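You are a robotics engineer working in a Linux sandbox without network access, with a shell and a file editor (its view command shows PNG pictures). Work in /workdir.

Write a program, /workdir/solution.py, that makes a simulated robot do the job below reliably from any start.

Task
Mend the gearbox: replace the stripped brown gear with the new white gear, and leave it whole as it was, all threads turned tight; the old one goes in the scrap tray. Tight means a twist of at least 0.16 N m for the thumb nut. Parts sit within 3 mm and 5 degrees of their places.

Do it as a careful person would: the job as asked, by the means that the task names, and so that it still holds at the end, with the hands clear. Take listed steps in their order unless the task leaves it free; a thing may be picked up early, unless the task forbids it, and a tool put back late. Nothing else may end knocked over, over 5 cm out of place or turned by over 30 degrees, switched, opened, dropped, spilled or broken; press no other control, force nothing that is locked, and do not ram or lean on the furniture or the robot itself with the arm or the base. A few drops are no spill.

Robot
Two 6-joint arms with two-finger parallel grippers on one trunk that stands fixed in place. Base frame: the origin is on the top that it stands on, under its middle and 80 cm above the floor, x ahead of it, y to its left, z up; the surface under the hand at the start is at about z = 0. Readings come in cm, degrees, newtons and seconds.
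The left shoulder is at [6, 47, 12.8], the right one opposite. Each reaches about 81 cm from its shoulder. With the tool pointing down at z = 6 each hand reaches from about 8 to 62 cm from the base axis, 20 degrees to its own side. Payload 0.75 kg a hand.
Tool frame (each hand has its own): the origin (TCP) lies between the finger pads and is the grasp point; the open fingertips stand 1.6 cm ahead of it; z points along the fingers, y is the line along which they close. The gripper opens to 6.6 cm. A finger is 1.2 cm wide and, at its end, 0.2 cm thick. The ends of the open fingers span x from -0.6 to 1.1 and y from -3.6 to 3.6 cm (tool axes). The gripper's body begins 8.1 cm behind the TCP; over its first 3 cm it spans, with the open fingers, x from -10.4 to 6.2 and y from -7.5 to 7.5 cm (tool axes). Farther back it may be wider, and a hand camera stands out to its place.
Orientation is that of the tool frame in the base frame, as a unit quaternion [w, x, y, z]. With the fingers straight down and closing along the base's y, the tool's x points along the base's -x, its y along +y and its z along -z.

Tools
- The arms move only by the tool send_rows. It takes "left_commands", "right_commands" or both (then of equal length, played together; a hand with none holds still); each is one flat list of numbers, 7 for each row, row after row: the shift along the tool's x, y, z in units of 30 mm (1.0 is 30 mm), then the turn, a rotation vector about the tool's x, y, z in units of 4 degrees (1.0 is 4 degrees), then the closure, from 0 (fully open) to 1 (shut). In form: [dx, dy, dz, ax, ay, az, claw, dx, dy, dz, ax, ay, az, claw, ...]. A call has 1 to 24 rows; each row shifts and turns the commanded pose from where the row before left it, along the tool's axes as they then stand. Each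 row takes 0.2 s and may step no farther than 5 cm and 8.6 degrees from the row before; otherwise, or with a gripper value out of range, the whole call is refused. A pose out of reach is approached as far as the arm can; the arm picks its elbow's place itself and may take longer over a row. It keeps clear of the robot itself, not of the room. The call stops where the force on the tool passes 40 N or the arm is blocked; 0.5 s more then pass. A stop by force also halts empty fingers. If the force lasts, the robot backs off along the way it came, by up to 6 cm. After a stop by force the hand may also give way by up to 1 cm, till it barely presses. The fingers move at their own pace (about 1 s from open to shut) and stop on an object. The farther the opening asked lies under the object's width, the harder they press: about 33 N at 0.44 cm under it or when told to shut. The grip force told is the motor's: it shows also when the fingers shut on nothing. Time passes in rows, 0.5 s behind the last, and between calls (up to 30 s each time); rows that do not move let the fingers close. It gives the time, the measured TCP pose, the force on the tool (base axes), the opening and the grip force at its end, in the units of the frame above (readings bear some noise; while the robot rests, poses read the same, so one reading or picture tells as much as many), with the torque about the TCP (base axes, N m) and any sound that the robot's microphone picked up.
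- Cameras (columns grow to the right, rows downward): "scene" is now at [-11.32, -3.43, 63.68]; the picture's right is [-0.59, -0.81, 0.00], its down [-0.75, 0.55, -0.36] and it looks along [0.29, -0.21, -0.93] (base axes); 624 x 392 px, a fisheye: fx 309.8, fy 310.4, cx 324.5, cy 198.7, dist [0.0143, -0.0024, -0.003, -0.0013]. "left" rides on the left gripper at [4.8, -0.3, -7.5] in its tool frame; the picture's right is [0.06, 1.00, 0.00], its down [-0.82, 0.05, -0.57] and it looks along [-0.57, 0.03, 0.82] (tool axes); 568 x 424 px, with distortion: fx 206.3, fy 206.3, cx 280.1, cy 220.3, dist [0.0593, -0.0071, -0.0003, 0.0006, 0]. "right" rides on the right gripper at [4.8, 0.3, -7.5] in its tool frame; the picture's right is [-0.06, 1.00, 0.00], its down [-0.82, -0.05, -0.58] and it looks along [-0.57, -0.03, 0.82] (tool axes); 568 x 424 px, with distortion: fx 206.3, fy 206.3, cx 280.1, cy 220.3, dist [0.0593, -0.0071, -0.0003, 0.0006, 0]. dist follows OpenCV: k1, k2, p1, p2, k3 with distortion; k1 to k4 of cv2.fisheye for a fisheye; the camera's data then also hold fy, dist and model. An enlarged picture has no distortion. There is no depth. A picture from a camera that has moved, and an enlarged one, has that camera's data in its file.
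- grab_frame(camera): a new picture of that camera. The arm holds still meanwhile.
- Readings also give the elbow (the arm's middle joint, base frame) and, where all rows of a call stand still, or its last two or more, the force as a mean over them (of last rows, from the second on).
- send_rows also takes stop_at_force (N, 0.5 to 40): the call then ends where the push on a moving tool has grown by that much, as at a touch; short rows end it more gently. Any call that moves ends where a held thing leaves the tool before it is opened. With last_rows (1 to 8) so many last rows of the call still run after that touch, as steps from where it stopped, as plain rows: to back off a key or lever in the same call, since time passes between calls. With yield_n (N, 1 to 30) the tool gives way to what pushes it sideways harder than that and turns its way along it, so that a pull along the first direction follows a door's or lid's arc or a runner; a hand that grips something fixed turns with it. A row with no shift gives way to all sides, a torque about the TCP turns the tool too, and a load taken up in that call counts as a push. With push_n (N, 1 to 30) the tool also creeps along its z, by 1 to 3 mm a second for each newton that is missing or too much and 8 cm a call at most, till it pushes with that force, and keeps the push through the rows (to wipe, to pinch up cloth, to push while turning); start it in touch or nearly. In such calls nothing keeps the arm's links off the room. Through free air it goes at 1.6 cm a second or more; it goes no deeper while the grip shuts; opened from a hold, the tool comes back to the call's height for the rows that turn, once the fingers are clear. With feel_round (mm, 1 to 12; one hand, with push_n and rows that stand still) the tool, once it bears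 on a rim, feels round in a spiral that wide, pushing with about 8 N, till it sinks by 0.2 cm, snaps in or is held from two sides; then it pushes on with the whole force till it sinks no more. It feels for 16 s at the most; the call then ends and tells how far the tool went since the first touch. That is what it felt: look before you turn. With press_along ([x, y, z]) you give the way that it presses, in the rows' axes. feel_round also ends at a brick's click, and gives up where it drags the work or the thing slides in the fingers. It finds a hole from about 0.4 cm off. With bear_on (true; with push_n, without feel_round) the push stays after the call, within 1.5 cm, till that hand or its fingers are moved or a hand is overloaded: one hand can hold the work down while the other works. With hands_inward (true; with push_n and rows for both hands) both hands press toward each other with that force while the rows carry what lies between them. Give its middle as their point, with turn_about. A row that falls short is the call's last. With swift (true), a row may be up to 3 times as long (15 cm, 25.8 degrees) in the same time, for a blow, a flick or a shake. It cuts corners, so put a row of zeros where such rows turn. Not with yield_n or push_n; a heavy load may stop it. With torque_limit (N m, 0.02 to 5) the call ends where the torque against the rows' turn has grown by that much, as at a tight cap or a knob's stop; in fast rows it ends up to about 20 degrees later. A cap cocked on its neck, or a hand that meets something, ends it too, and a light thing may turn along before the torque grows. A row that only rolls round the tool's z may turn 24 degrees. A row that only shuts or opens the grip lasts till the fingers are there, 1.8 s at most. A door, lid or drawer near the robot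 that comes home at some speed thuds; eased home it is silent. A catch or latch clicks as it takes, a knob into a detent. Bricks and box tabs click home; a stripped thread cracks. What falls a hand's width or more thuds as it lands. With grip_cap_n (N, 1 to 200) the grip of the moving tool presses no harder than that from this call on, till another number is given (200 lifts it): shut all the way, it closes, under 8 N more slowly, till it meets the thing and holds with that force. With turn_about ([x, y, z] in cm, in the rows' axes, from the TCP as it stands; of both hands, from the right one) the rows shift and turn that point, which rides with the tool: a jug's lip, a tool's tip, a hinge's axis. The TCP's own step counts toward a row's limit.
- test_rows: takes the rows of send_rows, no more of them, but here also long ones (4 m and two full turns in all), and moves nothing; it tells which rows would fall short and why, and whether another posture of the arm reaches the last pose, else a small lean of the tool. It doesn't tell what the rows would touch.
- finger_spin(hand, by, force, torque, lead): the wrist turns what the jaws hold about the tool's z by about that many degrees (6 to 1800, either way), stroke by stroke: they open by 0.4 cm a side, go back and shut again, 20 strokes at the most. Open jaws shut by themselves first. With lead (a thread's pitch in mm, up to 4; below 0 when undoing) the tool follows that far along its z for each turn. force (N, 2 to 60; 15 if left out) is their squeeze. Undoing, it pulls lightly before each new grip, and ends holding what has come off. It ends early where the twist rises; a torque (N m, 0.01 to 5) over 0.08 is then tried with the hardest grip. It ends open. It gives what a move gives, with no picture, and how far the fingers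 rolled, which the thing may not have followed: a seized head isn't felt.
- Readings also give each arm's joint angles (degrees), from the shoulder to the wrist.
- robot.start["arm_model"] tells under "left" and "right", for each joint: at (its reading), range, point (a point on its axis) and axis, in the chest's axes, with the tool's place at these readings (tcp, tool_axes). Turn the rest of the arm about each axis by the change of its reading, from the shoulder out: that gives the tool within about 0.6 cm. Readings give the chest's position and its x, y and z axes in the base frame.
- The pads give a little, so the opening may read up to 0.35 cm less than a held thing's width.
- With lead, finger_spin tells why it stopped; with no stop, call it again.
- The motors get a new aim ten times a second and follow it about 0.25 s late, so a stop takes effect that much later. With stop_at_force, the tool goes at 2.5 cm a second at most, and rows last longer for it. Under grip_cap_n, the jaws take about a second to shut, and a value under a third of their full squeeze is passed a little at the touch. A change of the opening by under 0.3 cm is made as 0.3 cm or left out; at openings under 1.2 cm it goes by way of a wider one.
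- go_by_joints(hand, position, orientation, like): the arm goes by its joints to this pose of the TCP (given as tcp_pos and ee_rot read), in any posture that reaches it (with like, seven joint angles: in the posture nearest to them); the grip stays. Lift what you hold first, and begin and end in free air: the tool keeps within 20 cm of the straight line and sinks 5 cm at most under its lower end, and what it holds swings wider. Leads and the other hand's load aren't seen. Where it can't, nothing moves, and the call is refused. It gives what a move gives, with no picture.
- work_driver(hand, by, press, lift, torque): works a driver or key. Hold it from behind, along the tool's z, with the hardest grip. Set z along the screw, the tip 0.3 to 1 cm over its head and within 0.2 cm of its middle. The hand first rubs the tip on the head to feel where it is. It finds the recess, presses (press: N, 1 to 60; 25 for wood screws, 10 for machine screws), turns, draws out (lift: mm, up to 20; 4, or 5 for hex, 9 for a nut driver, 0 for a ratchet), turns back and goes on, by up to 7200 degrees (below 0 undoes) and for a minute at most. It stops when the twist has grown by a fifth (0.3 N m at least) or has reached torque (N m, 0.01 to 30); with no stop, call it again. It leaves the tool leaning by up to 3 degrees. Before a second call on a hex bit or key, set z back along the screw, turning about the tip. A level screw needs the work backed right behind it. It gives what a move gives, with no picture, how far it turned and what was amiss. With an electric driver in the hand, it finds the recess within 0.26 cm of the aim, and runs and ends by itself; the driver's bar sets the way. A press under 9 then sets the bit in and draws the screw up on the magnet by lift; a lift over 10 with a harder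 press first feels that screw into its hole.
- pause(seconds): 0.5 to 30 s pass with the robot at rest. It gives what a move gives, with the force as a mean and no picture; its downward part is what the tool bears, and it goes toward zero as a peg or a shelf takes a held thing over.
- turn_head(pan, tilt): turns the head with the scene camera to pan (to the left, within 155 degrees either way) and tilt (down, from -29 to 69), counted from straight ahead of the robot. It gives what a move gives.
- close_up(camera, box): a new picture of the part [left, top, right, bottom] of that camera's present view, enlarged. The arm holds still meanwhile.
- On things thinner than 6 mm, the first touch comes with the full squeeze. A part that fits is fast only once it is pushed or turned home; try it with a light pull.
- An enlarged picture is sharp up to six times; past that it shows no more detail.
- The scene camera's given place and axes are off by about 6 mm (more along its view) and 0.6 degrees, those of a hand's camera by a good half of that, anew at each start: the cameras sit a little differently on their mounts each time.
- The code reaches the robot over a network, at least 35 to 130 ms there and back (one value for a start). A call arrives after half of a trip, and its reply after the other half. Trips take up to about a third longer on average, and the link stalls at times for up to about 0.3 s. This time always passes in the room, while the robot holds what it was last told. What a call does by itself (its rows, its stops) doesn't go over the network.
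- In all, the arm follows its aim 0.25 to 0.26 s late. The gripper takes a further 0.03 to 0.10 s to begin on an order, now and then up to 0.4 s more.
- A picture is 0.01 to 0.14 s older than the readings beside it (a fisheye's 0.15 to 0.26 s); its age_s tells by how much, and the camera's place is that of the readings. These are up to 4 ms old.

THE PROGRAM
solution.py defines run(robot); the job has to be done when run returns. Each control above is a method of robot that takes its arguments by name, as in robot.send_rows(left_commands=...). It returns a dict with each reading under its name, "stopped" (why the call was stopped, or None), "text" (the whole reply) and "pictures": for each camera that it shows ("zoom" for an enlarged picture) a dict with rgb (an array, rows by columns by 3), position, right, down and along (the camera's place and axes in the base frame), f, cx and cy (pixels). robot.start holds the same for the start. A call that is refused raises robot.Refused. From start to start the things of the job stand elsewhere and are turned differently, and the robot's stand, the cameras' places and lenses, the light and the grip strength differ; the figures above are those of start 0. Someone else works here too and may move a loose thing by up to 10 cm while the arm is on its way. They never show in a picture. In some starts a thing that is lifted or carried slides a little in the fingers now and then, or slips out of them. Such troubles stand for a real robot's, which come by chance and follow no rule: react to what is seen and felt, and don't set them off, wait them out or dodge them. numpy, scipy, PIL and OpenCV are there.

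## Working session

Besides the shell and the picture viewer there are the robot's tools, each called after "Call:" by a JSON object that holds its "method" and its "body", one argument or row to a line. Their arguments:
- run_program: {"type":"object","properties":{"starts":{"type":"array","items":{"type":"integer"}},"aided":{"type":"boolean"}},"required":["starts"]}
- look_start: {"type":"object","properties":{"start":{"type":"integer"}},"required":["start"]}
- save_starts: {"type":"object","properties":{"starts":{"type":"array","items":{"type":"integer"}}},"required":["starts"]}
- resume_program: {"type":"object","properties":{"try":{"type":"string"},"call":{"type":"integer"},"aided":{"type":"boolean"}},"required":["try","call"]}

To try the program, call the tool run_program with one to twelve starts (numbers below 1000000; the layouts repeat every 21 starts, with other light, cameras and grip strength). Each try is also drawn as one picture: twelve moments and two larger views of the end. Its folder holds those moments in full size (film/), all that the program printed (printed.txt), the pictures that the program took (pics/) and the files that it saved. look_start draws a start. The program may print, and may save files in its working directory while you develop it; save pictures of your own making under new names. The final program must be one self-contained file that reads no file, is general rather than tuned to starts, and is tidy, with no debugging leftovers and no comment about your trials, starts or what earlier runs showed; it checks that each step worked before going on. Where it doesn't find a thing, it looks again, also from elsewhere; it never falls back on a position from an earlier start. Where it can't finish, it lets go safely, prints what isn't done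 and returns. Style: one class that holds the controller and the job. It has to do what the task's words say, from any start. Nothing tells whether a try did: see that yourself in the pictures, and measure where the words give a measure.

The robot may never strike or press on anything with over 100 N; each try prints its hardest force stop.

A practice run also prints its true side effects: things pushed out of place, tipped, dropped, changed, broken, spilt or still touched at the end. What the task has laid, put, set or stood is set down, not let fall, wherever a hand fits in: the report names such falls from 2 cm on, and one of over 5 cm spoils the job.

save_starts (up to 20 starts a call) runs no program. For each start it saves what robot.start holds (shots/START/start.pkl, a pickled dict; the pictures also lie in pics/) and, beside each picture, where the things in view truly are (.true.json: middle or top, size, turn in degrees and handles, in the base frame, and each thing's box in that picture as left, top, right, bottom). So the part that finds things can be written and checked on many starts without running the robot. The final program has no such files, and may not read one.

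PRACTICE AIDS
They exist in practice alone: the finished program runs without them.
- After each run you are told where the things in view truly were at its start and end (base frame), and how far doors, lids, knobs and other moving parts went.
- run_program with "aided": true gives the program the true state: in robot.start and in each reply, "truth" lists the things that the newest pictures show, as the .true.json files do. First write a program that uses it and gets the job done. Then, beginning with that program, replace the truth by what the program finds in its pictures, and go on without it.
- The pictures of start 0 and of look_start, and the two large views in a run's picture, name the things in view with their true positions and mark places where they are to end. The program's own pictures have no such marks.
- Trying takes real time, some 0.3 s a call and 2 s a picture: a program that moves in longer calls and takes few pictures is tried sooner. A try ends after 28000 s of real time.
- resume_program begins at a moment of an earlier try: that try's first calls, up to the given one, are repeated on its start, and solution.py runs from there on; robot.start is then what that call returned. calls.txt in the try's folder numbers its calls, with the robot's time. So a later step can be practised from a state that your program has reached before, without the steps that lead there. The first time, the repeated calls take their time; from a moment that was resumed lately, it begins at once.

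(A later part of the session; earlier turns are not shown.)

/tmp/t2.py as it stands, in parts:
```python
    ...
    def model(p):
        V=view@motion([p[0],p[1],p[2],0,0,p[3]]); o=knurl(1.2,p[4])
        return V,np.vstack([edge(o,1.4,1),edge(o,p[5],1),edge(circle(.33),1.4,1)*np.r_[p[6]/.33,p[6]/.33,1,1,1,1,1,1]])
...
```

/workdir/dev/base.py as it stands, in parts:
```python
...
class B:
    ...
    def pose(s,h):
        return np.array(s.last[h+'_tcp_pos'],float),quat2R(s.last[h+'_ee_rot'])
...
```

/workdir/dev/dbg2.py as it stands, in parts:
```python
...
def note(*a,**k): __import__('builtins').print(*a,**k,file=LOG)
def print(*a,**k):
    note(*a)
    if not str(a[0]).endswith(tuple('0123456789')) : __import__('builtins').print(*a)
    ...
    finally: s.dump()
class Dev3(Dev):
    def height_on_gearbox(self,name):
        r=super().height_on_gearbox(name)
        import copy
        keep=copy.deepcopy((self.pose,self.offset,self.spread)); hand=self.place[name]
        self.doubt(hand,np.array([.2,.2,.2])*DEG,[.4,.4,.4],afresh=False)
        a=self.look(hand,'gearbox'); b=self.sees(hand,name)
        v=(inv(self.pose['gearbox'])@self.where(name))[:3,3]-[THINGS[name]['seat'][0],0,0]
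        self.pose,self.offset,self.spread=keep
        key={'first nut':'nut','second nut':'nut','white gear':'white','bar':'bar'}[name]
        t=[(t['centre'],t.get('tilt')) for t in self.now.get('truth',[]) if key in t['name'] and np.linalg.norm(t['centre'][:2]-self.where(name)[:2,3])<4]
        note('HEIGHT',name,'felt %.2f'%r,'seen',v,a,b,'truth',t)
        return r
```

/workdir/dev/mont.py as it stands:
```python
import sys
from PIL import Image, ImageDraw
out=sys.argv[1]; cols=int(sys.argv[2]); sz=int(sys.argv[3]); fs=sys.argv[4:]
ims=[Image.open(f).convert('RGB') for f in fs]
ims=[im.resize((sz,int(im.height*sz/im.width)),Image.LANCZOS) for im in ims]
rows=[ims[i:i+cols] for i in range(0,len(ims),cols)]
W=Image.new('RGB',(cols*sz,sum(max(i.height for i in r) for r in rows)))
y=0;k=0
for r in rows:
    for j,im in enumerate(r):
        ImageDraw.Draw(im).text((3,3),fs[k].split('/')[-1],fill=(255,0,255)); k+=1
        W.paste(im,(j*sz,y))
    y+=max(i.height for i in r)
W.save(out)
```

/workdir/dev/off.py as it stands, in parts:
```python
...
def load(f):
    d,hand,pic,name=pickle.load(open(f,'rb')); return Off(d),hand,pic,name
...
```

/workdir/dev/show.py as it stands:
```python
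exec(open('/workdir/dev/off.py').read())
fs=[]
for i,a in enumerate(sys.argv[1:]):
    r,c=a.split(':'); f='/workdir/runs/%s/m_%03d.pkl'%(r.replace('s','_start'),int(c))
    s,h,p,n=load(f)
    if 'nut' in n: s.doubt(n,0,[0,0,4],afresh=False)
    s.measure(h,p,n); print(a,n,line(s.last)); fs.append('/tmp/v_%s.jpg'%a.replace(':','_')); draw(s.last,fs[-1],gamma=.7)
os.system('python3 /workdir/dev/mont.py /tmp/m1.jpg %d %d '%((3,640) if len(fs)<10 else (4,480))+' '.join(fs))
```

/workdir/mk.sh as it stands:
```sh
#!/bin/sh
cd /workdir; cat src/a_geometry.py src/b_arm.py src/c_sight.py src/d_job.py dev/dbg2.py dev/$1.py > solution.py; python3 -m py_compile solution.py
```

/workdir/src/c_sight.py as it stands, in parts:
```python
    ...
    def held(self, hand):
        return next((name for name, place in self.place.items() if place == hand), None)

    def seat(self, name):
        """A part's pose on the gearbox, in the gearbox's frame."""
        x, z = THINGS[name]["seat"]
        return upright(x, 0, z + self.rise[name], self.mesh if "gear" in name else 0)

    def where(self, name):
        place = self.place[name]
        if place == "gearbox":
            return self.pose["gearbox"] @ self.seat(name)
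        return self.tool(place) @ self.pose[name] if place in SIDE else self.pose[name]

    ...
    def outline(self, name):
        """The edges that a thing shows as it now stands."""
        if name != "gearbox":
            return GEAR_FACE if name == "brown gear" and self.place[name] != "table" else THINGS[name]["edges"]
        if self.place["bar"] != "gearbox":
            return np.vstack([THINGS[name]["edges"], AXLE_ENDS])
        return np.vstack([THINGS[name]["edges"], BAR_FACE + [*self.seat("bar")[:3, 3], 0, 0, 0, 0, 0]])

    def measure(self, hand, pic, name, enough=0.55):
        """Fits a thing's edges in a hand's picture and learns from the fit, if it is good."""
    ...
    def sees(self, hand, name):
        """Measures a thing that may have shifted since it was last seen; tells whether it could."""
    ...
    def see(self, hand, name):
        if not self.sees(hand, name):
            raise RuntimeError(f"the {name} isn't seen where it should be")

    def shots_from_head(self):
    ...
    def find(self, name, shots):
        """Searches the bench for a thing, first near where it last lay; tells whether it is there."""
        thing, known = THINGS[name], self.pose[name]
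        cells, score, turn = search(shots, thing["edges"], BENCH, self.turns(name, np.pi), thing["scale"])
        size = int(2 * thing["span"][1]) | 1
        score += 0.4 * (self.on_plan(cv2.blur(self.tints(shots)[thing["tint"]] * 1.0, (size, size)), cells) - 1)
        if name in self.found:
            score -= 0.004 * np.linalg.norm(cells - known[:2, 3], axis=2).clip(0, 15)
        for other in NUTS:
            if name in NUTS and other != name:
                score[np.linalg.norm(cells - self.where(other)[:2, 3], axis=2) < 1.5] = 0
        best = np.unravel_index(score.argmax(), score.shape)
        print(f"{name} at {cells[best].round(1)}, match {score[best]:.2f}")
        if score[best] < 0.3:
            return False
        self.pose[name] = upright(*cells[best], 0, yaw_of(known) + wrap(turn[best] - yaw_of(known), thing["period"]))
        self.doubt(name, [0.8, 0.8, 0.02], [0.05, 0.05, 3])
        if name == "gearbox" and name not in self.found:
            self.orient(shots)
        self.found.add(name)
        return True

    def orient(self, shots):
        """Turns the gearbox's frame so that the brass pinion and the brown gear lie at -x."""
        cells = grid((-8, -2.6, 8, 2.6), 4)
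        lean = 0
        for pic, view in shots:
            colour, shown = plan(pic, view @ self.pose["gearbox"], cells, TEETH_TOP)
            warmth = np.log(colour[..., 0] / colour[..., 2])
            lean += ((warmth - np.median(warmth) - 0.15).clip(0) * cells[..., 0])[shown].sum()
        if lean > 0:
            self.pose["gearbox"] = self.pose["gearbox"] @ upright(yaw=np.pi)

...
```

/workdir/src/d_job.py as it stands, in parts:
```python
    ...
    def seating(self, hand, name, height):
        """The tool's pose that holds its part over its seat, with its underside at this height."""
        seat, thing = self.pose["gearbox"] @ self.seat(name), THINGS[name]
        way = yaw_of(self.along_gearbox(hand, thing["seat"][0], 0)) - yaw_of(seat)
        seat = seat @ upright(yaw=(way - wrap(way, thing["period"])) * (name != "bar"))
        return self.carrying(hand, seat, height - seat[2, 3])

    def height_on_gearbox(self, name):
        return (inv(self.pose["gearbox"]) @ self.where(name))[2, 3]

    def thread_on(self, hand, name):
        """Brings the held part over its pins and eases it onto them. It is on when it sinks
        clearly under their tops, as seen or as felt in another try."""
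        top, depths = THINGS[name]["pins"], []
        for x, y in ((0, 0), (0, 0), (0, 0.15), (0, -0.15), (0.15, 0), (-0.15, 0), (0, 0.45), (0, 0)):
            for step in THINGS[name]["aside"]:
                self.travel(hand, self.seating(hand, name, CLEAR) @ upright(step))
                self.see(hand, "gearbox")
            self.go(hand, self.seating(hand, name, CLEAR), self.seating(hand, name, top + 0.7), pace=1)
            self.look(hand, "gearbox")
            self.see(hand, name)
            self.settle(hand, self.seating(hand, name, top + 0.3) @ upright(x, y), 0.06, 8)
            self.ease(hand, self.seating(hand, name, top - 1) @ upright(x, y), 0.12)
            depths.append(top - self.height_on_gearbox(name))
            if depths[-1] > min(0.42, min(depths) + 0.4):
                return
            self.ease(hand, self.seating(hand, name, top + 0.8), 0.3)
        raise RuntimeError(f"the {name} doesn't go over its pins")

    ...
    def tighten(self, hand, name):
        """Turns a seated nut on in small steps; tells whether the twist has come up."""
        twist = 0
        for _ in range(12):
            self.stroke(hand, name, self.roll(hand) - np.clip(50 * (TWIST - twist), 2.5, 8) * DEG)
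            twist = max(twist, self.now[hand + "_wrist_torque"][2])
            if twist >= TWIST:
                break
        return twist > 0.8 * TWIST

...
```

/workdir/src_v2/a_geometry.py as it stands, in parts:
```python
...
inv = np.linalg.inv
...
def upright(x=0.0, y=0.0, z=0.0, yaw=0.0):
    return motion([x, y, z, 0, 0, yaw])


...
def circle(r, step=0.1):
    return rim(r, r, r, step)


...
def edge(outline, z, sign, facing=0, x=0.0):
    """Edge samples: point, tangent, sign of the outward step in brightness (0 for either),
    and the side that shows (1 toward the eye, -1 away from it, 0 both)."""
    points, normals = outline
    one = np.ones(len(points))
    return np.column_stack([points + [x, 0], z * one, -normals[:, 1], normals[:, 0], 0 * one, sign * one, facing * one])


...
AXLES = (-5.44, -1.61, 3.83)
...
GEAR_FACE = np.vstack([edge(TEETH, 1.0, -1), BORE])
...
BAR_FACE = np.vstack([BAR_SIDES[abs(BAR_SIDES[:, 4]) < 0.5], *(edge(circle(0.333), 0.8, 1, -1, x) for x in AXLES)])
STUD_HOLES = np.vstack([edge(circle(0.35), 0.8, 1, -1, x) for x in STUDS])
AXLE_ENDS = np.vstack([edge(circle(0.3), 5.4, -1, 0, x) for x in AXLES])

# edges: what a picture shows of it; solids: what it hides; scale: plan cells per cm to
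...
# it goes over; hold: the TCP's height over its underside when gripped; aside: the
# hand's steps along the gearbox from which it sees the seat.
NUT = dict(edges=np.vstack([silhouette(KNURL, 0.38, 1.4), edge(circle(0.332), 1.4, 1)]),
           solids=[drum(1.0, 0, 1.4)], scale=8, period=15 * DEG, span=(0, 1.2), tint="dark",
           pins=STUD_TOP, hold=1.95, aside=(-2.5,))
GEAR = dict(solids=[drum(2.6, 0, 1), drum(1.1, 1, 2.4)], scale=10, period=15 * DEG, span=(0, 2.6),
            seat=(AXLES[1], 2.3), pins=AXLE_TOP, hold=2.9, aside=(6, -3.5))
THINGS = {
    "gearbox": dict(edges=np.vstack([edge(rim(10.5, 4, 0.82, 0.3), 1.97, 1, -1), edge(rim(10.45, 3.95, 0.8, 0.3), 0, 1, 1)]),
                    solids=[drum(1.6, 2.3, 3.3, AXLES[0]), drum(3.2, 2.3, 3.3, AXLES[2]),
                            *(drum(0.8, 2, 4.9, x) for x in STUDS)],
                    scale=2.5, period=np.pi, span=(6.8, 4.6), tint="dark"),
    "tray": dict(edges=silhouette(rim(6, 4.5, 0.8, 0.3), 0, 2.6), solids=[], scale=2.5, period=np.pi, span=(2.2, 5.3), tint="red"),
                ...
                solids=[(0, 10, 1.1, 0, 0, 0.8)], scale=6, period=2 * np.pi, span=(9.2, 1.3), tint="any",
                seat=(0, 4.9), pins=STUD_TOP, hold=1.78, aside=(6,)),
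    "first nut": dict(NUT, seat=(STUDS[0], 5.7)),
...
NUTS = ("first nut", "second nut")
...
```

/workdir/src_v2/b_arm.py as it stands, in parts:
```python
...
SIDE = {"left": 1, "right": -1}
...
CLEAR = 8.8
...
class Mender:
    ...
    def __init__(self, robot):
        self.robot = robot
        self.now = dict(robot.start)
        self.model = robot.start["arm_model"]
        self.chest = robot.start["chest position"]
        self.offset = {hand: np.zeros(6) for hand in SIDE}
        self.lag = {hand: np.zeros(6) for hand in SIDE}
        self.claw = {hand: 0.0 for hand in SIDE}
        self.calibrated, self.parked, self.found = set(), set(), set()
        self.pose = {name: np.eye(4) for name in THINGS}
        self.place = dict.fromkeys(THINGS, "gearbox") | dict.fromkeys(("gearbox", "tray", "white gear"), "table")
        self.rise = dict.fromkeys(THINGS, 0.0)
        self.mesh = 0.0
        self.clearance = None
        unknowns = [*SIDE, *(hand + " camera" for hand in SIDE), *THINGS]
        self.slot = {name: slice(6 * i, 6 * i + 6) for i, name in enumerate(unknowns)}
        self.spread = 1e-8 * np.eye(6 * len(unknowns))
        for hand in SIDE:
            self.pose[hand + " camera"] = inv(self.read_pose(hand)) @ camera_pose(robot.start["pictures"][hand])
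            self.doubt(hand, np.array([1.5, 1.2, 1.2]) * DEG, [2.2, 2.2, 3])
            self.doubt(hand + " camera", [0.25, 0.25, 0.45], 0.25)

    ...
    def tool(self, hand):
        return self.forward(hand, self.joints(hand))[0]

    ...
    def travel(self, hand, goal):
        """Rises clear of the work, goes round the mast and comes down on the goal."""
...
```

View /tmp/m1.jpg

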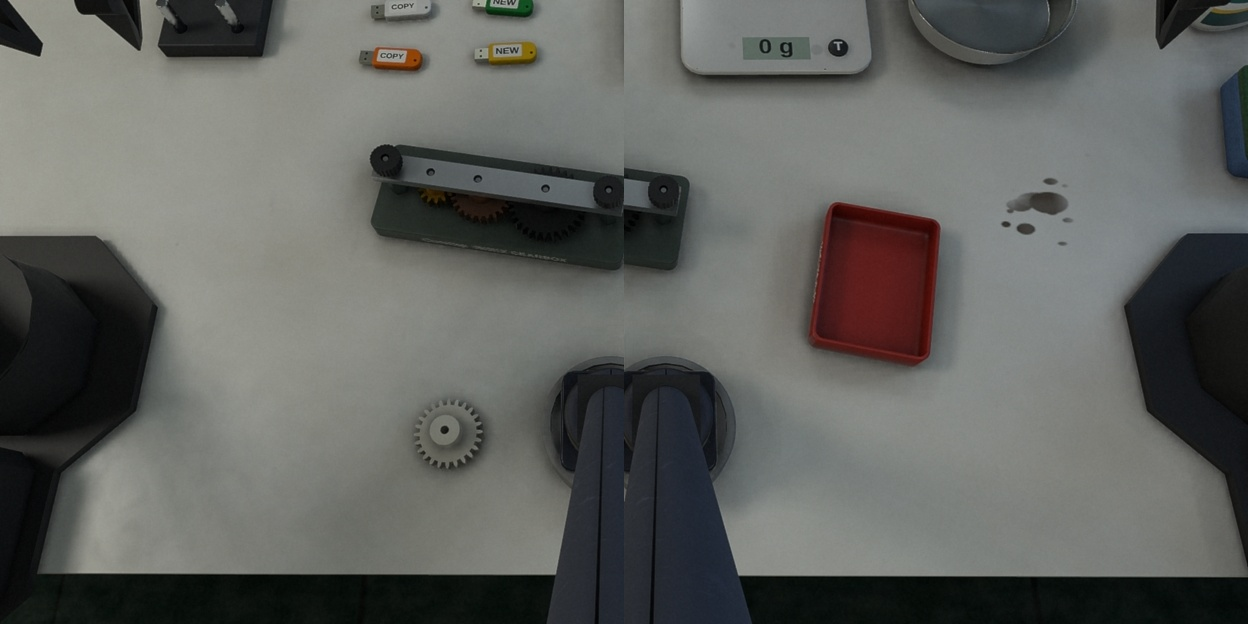

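```bash
cd /workdir; python3 dev/show.py 020s11:204 020s11:206 020s11:207 020s11:209 020s10:195 020s10:197
```

```text
020s11:204 gearbox n 119 share 0.81 surprise 0.4 [ 0.04  0.11 -0.03  0.04 -0.01 -0.2 ] sig [0.39 0.38 0.29 0.4  0.61 0.85]
020s11:206 gearbox n  84 share 0.52 surprise 0.5 [-0.04 -0.08 -0.01 -0.05  0.04 -0.02] sig [0.19 0.2  0.16 0.34 0.41 0.41]
020s11:207 gearbox n  78 share 0.67 surprise 1.9 [ 0.57 -0.09 -0.04 -0.07 -0.22 -0.01] sig [0.32 0.32 0.16 0.34 0.41 1.56]
020s11:209 gearbox n  90 share 0.15 surprise 0.8 [-0.1   0.03  0.03 -0.    0.13 -0.01] sig [0.14 0.12 0.12 0.32 0.41 0.43]
020s10:195 gearbox n 121 share 0.83 surprise 0.6 [-0.19  0.01  0.07  0.11  0.26  0.24] sig [0.36 0.37 0.27 0.46 0.51 0.85]
020s10:197 gearbox n  78 share 0.48 surprise 1.2 [-0.1  -0.1  -0.07 -0.06  0.02  0.1 ] sig [0.18 0.18 0.14 0.34 0.35 0.37]
```

View /tmp/m1.jpg

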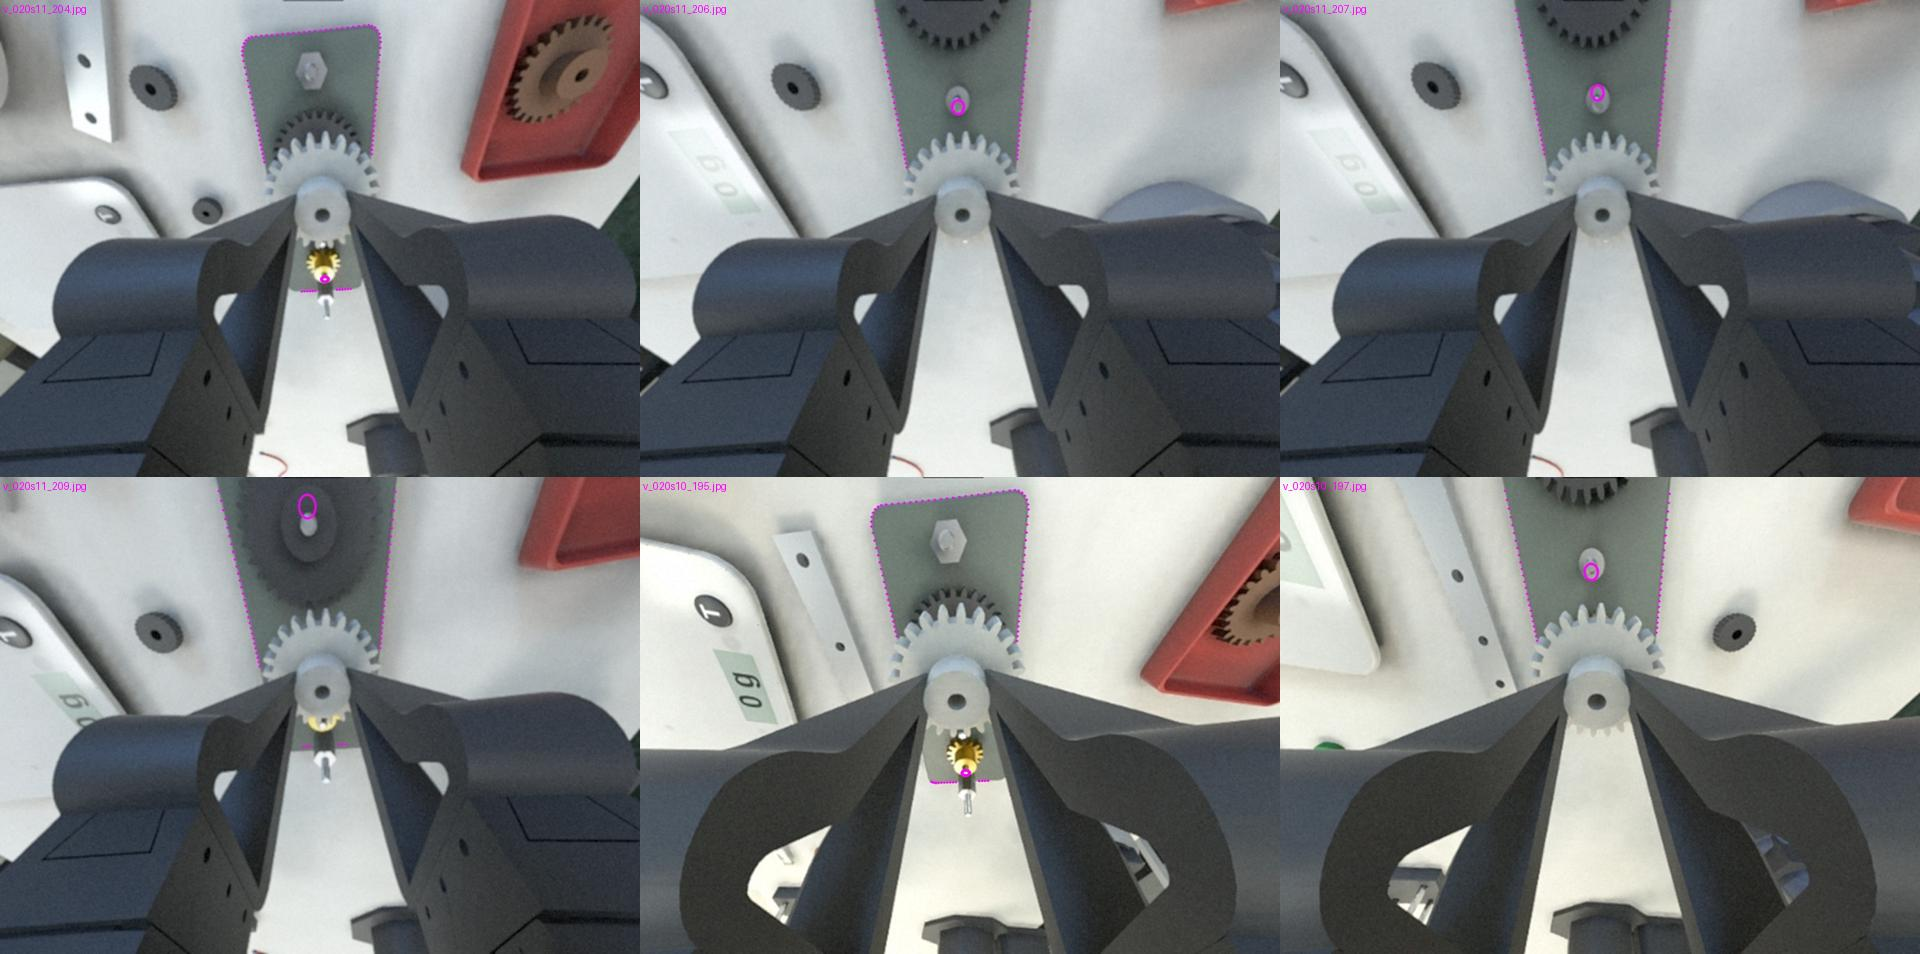

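```bash
cd /workdir; cat > /tmp/t6.py <<'EOF'
exec(open('/workdir/dev/off.py').read())
V={'all':AXLE_ENDS,'none':AXLE_ENDS[:0],'wheel':edge(circle(0.3),5.4,-1,-1,AXLES[2])}
for f in sorted(glob.glob('/workdir/runs/020*/m_*.pkl')):
    s,h,p,n=load(f)
    if n!='gearbox' or s.place['bar']=='gearbox' or 'start6' in f: continue
    out=''
    t=(inv(s.pose['gearbox'])@s.tool(h))
    for k,v in V.items():
        AXLE_ENDS=v; s,h,p,n=load(f); s.measure(h,p,n); L=s.last
        out+=' | n%3d %.2f dx %5.2f'%(len(L['edges']),L['share'],L['step'][0]) if L else ' | none'
    print(f[-22:-4],'%-10s'%s.held(h),'x %5.1f z %4.1f dir %2d'%(t[0,3],t[2,3],round(t[0,0])),out)
EOF
python3 /tmp/t6.py
```

```text
/020_start10/m_166 None       x  -1.9 z 10.1 dir  1  | n182 0.83 dx -0.03 | n 86 1.00 dx -0.03 | n104 0.99 dx -0.02
/020_start10/m_195 white gear x   4.0 z 11.8 dir  1  | n121 0.83 dx -0.19 | n 89 1.00 dx -0.19 | n 89 1.00 dx -0.19
/020_start10/m_197 white gear x  -5.4 z 11.7 dir  1  | n 78 0.48 dx -0.10 | n 46 0.00 dx  0.04 | n 46 0.00 dx  0.04
/020_start10/m_198 white gear x  -5.4 z 11.7 dir  1  | n 78 0.49 dx -0.07 | n 45 0.00 dx  0.05 | n 45 0.00 dx  0.05
/020_start10/m_199 white gear x  -5.4 z 11.7 dir  1  | n 78 0.47 dx -0.06 | n 46 0.00 dx -0.00 | n 46 0.00 dx -0.00
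/020_start10/m_225 white gear x   3.9 z 11.7 dir  1  | n141 0.87 dx  0.27 | n 91 1.00 dx  0.28 | n 91 1.00 dx  0.28
/020_start10/m_227 white gear x  -5.3 z 11.7 dir  1  | n 86 0.55 dx -0.16 | n 53 0.00 dx  0.01 | n 53 0.00 dx  0.01
/020_start10/m_229 white gear x  -2.0 z  9.1 dir  1  | n 71 0.99 dx -0.02 | n 53 0.99 dx -0.03 | n 58 0.99 dx -0.03
/020_start10/m_235 white gear x  -1.8 z  7.3 dir  1  | n110 0.74 dx  0.09 | n 64 0.99 dx  0.08 | n 73 0.99 dx  0.09
/020_start10/m_239 white gear x  -1.8 z  5.2 dir  1  | n118 0.73 dx  0.10 | n 54 0.99 dx  0.08 | n 57 0.99 dx  0.09
/020_start10/m_254 bar        x   5.4 z 10.9 dir  1  | n 68 0.99 dx  0.04 | n 68 0.99 dx  0.04 | n 68 0.99 dx  0.04
/020_start10/m_256 bar        x  -0.2 z  9.4 dir  1  | n 54 0.95 dx -0.00 | n 54 0.95 dx -0.00 | n 54 0.95 dx -0.00
/020_start10/m_263 bar        x  -0.4 z  7.8 dir  1  | n 48 0.95 dx -0.03 | n 48 0.95 dx -0.03 | n 48 0.95 dx -0.03
/020_start10/m_267 bar        x  -0.4 z  6.7 dir  1  | n 46 0.97 dx  0.01 | n 46 0.97 dx  0.01 | n 46 0.97 dx  0.01
/020_start11/m_170 None       x  -2.1 z 10.2 dir  1  | n177 0.86 dx  0.07 | n 82 1.00 dx  0.05 | n100 0.90 dx  0.07
/020_start11/m_204 white gear x   3.9 z 12.2 dir  1  | n119 0.81 dx  0.04 | n 87 1.00 dx  0.04 | n 87 1.00 dx  0.04
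/020_start11/m_206 white gear x  -5.4 z 11.5 dir  1  | n 84 0.52 dx -0.04 | n 52 0.00 dx  0.01 | n 52 0.00 dx  0.01
/020_start11/m_207 white gear x  -5.4 z 11.5 dir  1  | n 78 0.67 dx  0.57 | n 52 0.00 dx  0.02 | n 52 0.00 dx  0.02
/020_start11/m_209 white gear x  -2.4 z  9.3 dir  1  | n 90 0.15 dx -0.10 | n 58 0.00 dx -0.02 | n 77 0.00 dx -0.02
/020_start11/m_219 white gear x  -2.0 z  8.3 dir  1  | n123 0.76 dx -0.67 | n 60 0.00 dx  0.00 | n 81 0.65 dx -0.63
/020_start11/m_224 white gear x   3.8 z 11.9 dir  1  | n121 0.77 dx -0.55 | n 89 0.98 dx -0.54 | n 89 0.98 dx -0.54
/020_start11/m_226 white gear x  -5.5 z 11.4 dir  1  | n 84 0.79 dx -0.10 | n 51 0.00 dx  0.04 | n 51 0.00 dx  0.04
/020_start11/m_228 white gear x  -2.1 z  9.3 dir  1  | n 90 0.77 dx -0.02 | n 56 0.98 dx  0.07 | n 77 0.93 dx -0.01
/020_start11/m_234 white gear x  -2.1 z  7.4 dir  1  | n120 0.59 dx -0.02 | n 56 0.98 dx  0.09 | n 75 0.99 dx  0.03
/020_start11/m_238 white gear x  -2.1 z  5.1 dir  1  | n133 0.58 dx -0.04 | n 48 0.98 dx  0.09 | n 51 0.98 dx  0.09
/020_start11/m_253 bar        x   5.8 z 10.5 dir  1  | n 61 0.99 dx -0.12 | n 61 0.99 dx -0.12 | n 61 0.99 dx -0.12
/020_start11/m_255 bar        x  -0.4 z  9.6 dir  1  | n 59 0.91 dx  0.00 | n 59 0.91 dx  0.00 | n 59 0.91 dx  0.00
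/020_start11/m_259 bar        x  -0.3 z  7.6 dir  1  | n 55 0.97 dx -0.02 | n 55 0.97 dx -0.02 | n 55 0.97 dx -0.02
/020_start11/m_263 bar        x  -0.3 z  6.7 dir  1  | n 50 0.98 dx  0.01 | n 50 0.98 dx  0.01 | n 50 0.98 dx  0.01
/020_start12/m_157 None       x  -1.2 z 10.1 dir -1  | n199 1.00 dx  0.07 | n103 1.00 dx  0.07 | n119 1.00 dx  0.07
/020_start12/m_211 white gear x  -7.1 z 11.9 dir -1  | n122 1.00 dx  0.10 | n 90 1.00 dx  0.10 | n106 1.00 dx  0.10
/020_start12/m_213 white gear x   2.0 z 11.7 dir -1  | n117 0.77 dx -0.08 | n 74 0.99 dx -0.05 | n 74 0.99 dx -0.05
/020_start12/m_215 white gear x  -1.2 z  9.2 dir -1  | n136 0.99 dx  0.05 | n 89 0.99 dx  0.05 | n 97 0.99 dx  0.05
/020_start12/m_221 white gear x  -1.3 z  7.4 dir -1  | n124 1.00 dx -0.02 | n 60 0.99 dx  0.01 | n 76 0.99 dx -0.00
/020_start12/m_225 white gear x  -1.3 z  5.2 dir -1  | n147 0.79 dx  0.01 | n 52 0.99 dx  0.04 | n 68 0.99 dx  0.06
/020_start12/m_258 bar        x  -5.5 z 10.4 dir -1  | n 63 0.82 dx  0.23 | n 63 0.82 dx  0.23 | n 63 0.82 dx  0.23
/020_start12/m_260 bar        x   0.3 z  9.4 dir -1  | n 61 0.95 dx -0.01 | n 61 0.95 dx -0.01 | n 61 0.95 dx -0.01
/020_start12/m_264 bar        x   0.5 z  7.6 dir -1  | n 55 0.97 dx  0.02 | n 55 0.97 dx  0.02 | n 55 0.97 dx  0.02
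/020_start12/m_268 bar        x   0.5 z  6.6 dir -1  | n 53 0.98 dx  0.04 | n 53 0.98 dx  0.04 | n 53 0.98 dx  0.04
s/020_start5/m_160 None       x  -1.2 z  9.9 dir -1  | n201 1.00 dx  0.07 | n106 1.00 dx  0.09 | n122 1.00 dx  0.09
s/020_start5/m_217 white gear x  -7.3 z 11.8 dir -1  | n131 0.89 dx  0.20 | n 88 0.87 dx  0.19 | n104 0.88 dx  0.19
s/020_start5/m_219 white gear x   2.4 z 11.5 dir -1  | n107 0.85 dx -0.09 | n 75 0.99 dx -0.05 | n 75 0.99 dx -0.05
s/020_start5/m_221 white gear x  -1.1 z  9.2 dir -1  | n127 1.00 dx -0.00 | n 84 0.99 dx  0.02 | n 90 0.99 dx  0.02
s/020_start5/m_232 white gear x  -1.2 z  7.4 dir -1  | n131 1.00 dx  0.01 | n 81 0.99 dx  0.02 | n 91 0.99 dx  0.04
s/020_start5/m_236 white gear x  -1.3 z  5.2 dir -1  | n152 0.77 dx  0.02 | n 72 0.99 dx  0.04 | n 81 0.99 dx  0.06
s/020_start5/m_251 bar        x  -5.7 z 10.4 dir -1  | n 63 0.99 dx  0.03 | n 63 0.99 dx  0.03 | n 63 0.99 dx  0.03
s/020_start5/m_253 bar        x   0.4 z  9.4 dir -1  | n 62 0.91 dx  0.03 | n 62 0.91 dx  0.03 | n 62 0.91 dx  0.03
s/020_start5/m_264 bar        x   0.3 z  7.4 dir -1  | n 55 0.91 dx -0.02 | n 55 0.91 dx -0.02 | n 55 0.91 dx -0.02
s/020_start5/m_268 bar        x   0.3 z  6.6 dir -1  | n 54 0.95 dx  0.04 | n 54 0.95 dx  0.04 | n 54 0.95 dx  0.04
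s/020_start7/m_163 None       x  -1.1 z 10.1 dir -1  | n197 0.98 dx  0.00 | n101 1.00 dx  0.02 | n117 1.00 dx  0.00
s/020_start7/m_216 white gear x  -7.3 z 11.8 dir -1  | n123 0.97 dx  0.09 | n 70 1.00 dx  0.10 | n 86 1.00 dx  0.10
s/020_start7/m_218 white gear x   2.2 z 11.7 dir -1  | n 91 0.90 dx -0.10 | n 59 0.98 dx -0.07 | n 59 0.98 dx -0.07
s/020_start7/m_220 white gear x  -1.0 z  9.3 dir -1  | n127 1.00 dx  0.07 | n 63 0.99 dx  0.07 | n 79 0.99 dx  0.06
s/020_start7/m_227 white gear x  -1.2 z  7.3 dir -1  | n123 1.00 dx  0.03 | n 60 0.99 dx  0.03 | n 75 0.99 dx  0.05
s/020_start7/m_231 white gear x  -1.2 z  5.3 dir -1  | n148 0.78 dx  0.03 | n 51 0.99 dx  0.05 | n 67 0.99 dx  0.06
s/020_start7/m_246 bar        x  -5.5 z 10.9 dir -1  | n 67 0.99 dx  0.01 | n 67 0.99 dx  0.01 | n 67 0.99 dx  0.01
s/020_start7/m_248 bar        x   0.3 z  9.3 dir -1  | n 59 0.91 dx -0.00 | n 59 0.91 dx -0.00 | n 59 0.91 dx -0.00
s/020_start7/m_257 bar        x   0.3 z  7.8 dir -1  | n 56 0.97 dx  0.02 | n 56 0.97 dx  0.02 | n 56 0.97 dx  0.02
s/020_start7/m_261 bar        x   0.2 z  6.6 dir -1  | n 52 0.97 dx  0.03 | n 52 0.97 dx  0.03 | n 52 0.97 dx  0.03
```

```bash
cd /workdir; python3 - <<'EOF'
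def edit(p,*pairs):
    s=open(p).read()
    for a,b in pairs:
        assert s.count(a)==1,(p,s.count(a),a)
        s=s.replace(a,b)
    open(p,'w').write(s)
edit('src/a_geometry.py',
 ('AXLE_ENDS = np.vstack([edge(circle(0.3), 5.4, -1, 0, x) for x in AXLES])\n',''),
 ('aside=(-2.5,)','aside=-2.5'),('aside=(6, -3.5)','aside=6'),('aside=(6,)','aside=6'),("hand's steps along","hand's step along"))
edit('src/b_arm.py',
 ("        self.mesh = 0.0\n","        self.vain = {name: [] for name in THINGS}\n        self.mesh = 0.0\n"))
edit('src/c_sight.py',
 ('''        if name != "gearbox":
            return GEAR_FACE if name == "brown gear" and self.place[name] != "table" else THINGS[name]["edges"]
        if self.place["bar"] != "gearbox":
            return np.vstack([THINGS[name]["edges"], AXLE_ENDS])
        return np.vstack([THINGS[name]["edges"], BAR_FACE + [*self.seat("bar")[:3, 3], 0, 0, 0, 0, 0]])
''','''        if name == "gearbox" == self.place["bar"]:
            return np.vstack([THINGS[name]["edges"], BAR_FACE + [*self.seat("bar")[:3, 3], 0, 0, 0, 0, 0]])
        return GEAR_FACE if name == "brown gear" and self.place[name] != "table" else THINGS[name]["edges"]
'''),
 ('''        if not self.sees(hand, name):
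''','''        if not self.sees(hand, name):
            self.vain[name].append(self.where(name)[:2, 3])
'''),
 ('''        """Searches the bench for a thing, first near where it last lay; tells whether it is there."""
''','''        """Searches the bench for a thing, rather near where it last lay and rather not where a
        hand has looked for it in vain; tells whether it is there."""
'''),
 ('''        for other in NUTS:
''','''        for spot in self.vain[name]:
            score -= 0.08 * (np.linalg.norm(cells - spot, axis=2) < 3)
        score[self.from_robot(cells) < thing["span"][1]] = 0
        for other in NUTS:
'''),
 ('''    def orient(self''','''    def from_robot(self, points):
        """Distance from points of the bench to where the mast and the arms' feet hide it."""
        feet = [np.linalg.norm(points - self.model[hand]["point"][0][:2], axis=-1) - 11 for hand in SIDE]
        return np.min([np.hypot(points[..., 0].clip(0), points[..., 1]) - 4.5, *feet], axis=0)

    def orient(self'''))
edit('src/d_job.py',
 ('''        """Brings the held part over its pins and eases it onto them. It is on when it sinks
        clearly under their tops, as seen or as felt in another try."""
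        top, depths = THINGS[name]["pins"], []
        for x, y in ((0, 0), (0, 0), (0, 0.15), (0, -0.15), (0.15, 0), (-0.15, 0), (0, 0.45), (0, 0)):
            for step in THINGS[name]["aside"]:
                self.travel(hand, self.seating(hand, name, CLEAR) @ upright(step))
                self.see(hand, "gearbox")
''','''        """Brings the held part over its pins and eases it down till it has sunk onto them."""
        top = THINGS[name]["pins"]
        for x, y in ((0, 0), (0, 0), (0, 0), (0.15, 0), (-0.15, 0), (0, 0.15), (0, -0.15)):
            self.travel(hand, self.seating(hand, name, CLEAR) @ upright(THINGS[name]["aside"]))
            self.see(hand, "gearbox")
'''),
 ('''            depths.append(top - self.height_on_gearbox(name))
            if depths[-1] > min(0.42, min(depths) + 0.4):
''','''            if self.height_on_gearbox(name) < top - 0.32:
'''))
EOF
grep -h -E "stroke" runs/020_start{7,11}/dev.txt | awk '$0 ~ /rise 0.0/' | cut -c1-140 | tail -42; grep -B6 -A22 "slipped" runs/020_start12/dev.txt | cut -c1-150
```

```text
[26] stroke first nut -163 -> 164 True rise 0.09 w 2.27 T -0.06 F [1.7, -4.9, 0.2] before [(-91.0, 6.4)]
[86] stroke second nut -164 -> 164 True rise 0.09 w 2.25 T -0.06 F [1.7, -3.8, -0.4] before [(-91.0, 6.4)]
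[343] stroke first nut 162 -> -162 True rise 0.06 w 2.25 T 0.1 F [1.7, -5.7, -0.3] before [(15.0, 6.5)]
[350] stroke first nut 163 -> -61 False rise 0.00 w 2.25 T -0.25 F [0.1, -1.4, 0.9] before [(49.0, 6.4)]
[355] stroke first nut 164 -> 156 True rise 0.00 w 2.25 T 0.3 F [-1.2, -1.2, -8.4] before [(-177.0, 6.3)]
[356] stroke first nut 156 -> 154 True rise 0.00 w 2.23 T 0.35 F [-1.3, 0.2, -10.5] before [(-177.0, 6.3)]
[357] stroke first nut 154 -> 151 True rise 0.00 w 2.23 T 0.32 F [-0.6, 0.1, -9.9] before [(-179.0, 6.3)]
[358] stroke first nut 151 -> 149 True rise 0.00 w 2.23 T 0.42 F [-2.4, -0.2, -8.8] before [(180.0, 6.3)]
[428] stroke second nut 163 -> -164 True rise 0.05 w 2.25 T 0.05 F [-1.2, -1.3, 1.0] before [(28.0, 6.5)]
[436] stroke second nut 163 -> -59 False rise 0.00 w 2.23 T -0.28 F [1.3, 0.9, 1.2] before [(62.0, 6.4)]
[445] stroke second nut 164 -> 156 True rise 0.00 w 2.25 T 0.18 F [-0.9, 0.5, 5.4] before [(-158.0, 6.3)]
[446] stroke second nut 156 -> 148 True rise 0.00 w 2.25 T 0.35 F [-1.3, 6.2, 0.9] before [(-158.0, 6.3)]
[447] stroke second nut 148 -> 146 True rise 0.00 w 2.23 T 0.35 F [-3.0, 6.0, 1.7] before [(-160.0, 6.3)]
[448] stroke second nut 146 -> 144 True rise 0.00 w 2.23 T 0.37 F [-0.9, -0.6, 7.8] before [(-162.0, 6.3)]
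[30] stroke first nut -164 -> 163 True rise 0.09 w 2.27 T -0.09 F [1.0, 4.3, 0.7] before [(-93.0, 6.4)]
[96] stroke second nut -164 -> 163 True rise 0.09 w 2.27 T -0.06 F [1.4, 2.5, 1.6] before [(-93.0, 6.4)]
[337] stroke first nut 164 -> -164 True rise 0.06 w 2.27 T 0.06 F [2.3, 5.2, 0.6] before [(56.0, 6.5)]
[343] stroke first nut 164 -> -113 False rise 0.00 w 2.27 T -0.28 F [-0.5, -2.7, -0.2] before [(87.0, 6.4)]
[351] stroke first nut 164 -> 157 True rise 0.00 w 2.23 T 0.39 F [0.6, -1.2, -0.8] before [(170.0, 6.3)]
[421] stroke second nut 164 -> -163 True rise 0.06 w 2.23 T 0.11 F [-0.1, 0.1, 4.7] before [(44.0, 6.5)]
[430] stroke second nut 163 -> -128 False rise 0.00 w 2.27 T -0.26 F [0.9, 1.3, -0.4] before [(76.0, 6.4)]
[435] stroke second nut 164 -> 157 True rise 0.00 w 2.27 T 0.28 F [0.2, -3.7, -3.6] before [(143.0, 6.3)]
[436] stroke second nut 157 -> 152 True rise 0.00 w 2.27 T 0.28 F [0.6, -1.8, -9.4] before [(140.0, 6.3)]
[437] stroke second nut 152 -> 148 True rise 0.00 w 2.23 T 0.27 F [0.3, -2.5, -8.6] before [(139.0, 6.3)]
[438] stroke second nut 148 -> 144 True rise 0.00 w 2.23 T 0.31 F [0.3, -4.8, -11.7] before [(139.0, 6.3)]
[439] stroke second nut 144 -> 142 True rise 0.00 w 2.23 T 0.38 F [0.2, -2.5, -4.6] before [(138.0, 6.3)]
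KEPT fit 227 t 343.2
===== fit bar
[232] bar        n 154 share 0.83 surprise 0.3 [-0.08  0.01 -0.04  0.02  0.06 -0.09]
[234] bar        n 151 share 0.85 surprise 0.4 [ 0.03  0.02  0.03 -0.01  0.02  0.05]
[236] ease None to z 1.78 left [-0.01 -0.02 -0.03] calls 1 F [0.3, -0.1, 2.0]
  >> 238 send_rows stopped in row 6 (left hand): the held thing left the tool; the commanded pose is now the measured one
Trouble: the bar slipped out of the fingers.
KEPT before recover 238 t 356.1
gearbox at [22.  21.6], match 0.57
      truth gearbox base [22.6, 21.2, 3.4] -98.0 0
tray at [ 15.2 -13.6], match 0.57
bar at [ 7.  21.7], match 0.87
      truth bearing bar [7.3, 21.2, 0.4] -90.0 0
first nut at [12.9 26.6], match 0.56
      truth thumb nut [13.3, 26.1, 0.7] -139.0 0
      truth thumb nut [13.1, 8.1, 0.7] -135.0 0
second nut at [12.8  8.6], match 0.73
      truth thumb nut [13.3, 26.1, 0.7] -139.0 0
      truth thumb nut [13.1, 8.1, 0.7] -135.0 0
[250] bar        n 162 share 0.91 surprise 0.8 [ 0.6   0.02 -0.06 -0.01  0.01  0.52]
[252] bar        n 150 share 0.91 surprise 0.7 [ 0.06  0.01  0.05 -0.06  0.01  0.15]
[254] ease None to z 1.78 left [-0.05 -0.08  0.01] calls 1 F [-0.6, -0.9, 2.3]
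[258] gearbox    n  63 share 0.82 surprise 0.7 [ 0.23  0.51  0.03  0.09 -0.05  1.2 ]
[260] gearbox    n  61 share 0.95 surprise 0.2 [-0.01  0.    0.   -0.03  0.04  0.08]
[261] bar        n 129 share 0.82 surprise 0.2 [-0.02 -0.    0.01  0.01 -0.12 -0.02]
[263] ease bar to z 7.63 left [ 0.06 -0.03 -0.03] calls 1 F [-0.4, -0.1, 0.7]
[264] gearbox    n  55 share 0.97 surprise 0.2 [ 0.02  0.01 -0.02  0.02 -0.04 -0.02]
[265] bar        n 129 share 0.90 surprise 0.3 [ 0.   -0.    0.01  0.    0.09  0.  ]
HEIGHT bar felt 5.87 seen [0.   0.05 5.9 ] True True truth [([22.7, 21.2, 6.2], 0)]
```

```bash
cd /workdir; sed -i 's/np.clip(50 \* (TWIST - twist), 2.5, 8)/np.clip(40 * (TWIST - twist), 2.5, 5)/; s/for _ in range(12):\n            self.stroke/XX/' src/d_job.py; grep -h ">>" runs/020*/dev.txt | sed 's/.*send_rows//; s/row [0-9]*//; s/(\(left\|right\) hand)//' | cut -c1-100 | sort | uniq -c; for d in runs/020_* runs/018_*; do grep -h "stroke" $d/dev.txt | grep -- "-> -16" | awk '{for(i=1;i<=NF;i++) if($i=="T") printf "%s ",$(i+1)} END{print ""}'; done
python3 - <<'EOF'
s=open('/workdir/dev/dbg2.py').read()
a=s.index('class Dev3')
s=s[:a]+'''class Dev3(Dev):
    def height_on_gearbox(self,name):
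        r=super().height_on_gearbox(name); note('HEIGHT',name,'felt %.2f'%r); return r
'''
open('/workdir/dev/dbg2.py','w').write(s)
EOF
./mk.sh e14
```

```text
     62  stopped in  : the force on the tool changed by as much as was asked; the commanded pose now lies on
      1  stopped in  : the held thing left the tool; the commanded pose is now the measured one
     10  stopped in  : the torque grew by the amount asked; the commanded pose is now the measured one
0.05 0.08 0.06 0.08 0.04 0.09 0.06 0.09 0.07 0.08 0.09 0.03 
0.09 0.09 0.09 0.06 0.06 0.06 0.08 0.06 0.06 0.08 0.12 0.11 
0.06 0.05 0.05 0.06 0.06 0.11 0.04 0.05 0.02 0.04 0.09 0.05 
0.07 0.05 0.06 0.09 0.07 0.02 0.07 0.07 0.09 0.08 0.07 0.11 

0.05 0.1 0.05 0.07 0.07 0.1 0.06 0.03 0.06 0.05 0.05 0.05 
0.07 0.11 0.1 0.02 0.06 0.07 0.1 0.06 0.1 0.05 0.06 0.06 
0.07 0.06 0.03 0.05 0.08 0.08 
0.09 0.08 0.08 0.07 0.03 0.08 0.07 0.04 0.09 0.04 0.03 0.02 
0.07 0.07 0.06 0.06 0.03 0.05 0.29 0.03 0.05 0.1 0.08 0.05 0.07 
0.07 0.06 0.06 0.13 0.06 0.06 0.03 0.04 0.08 0.02 0.04 0.11 
```

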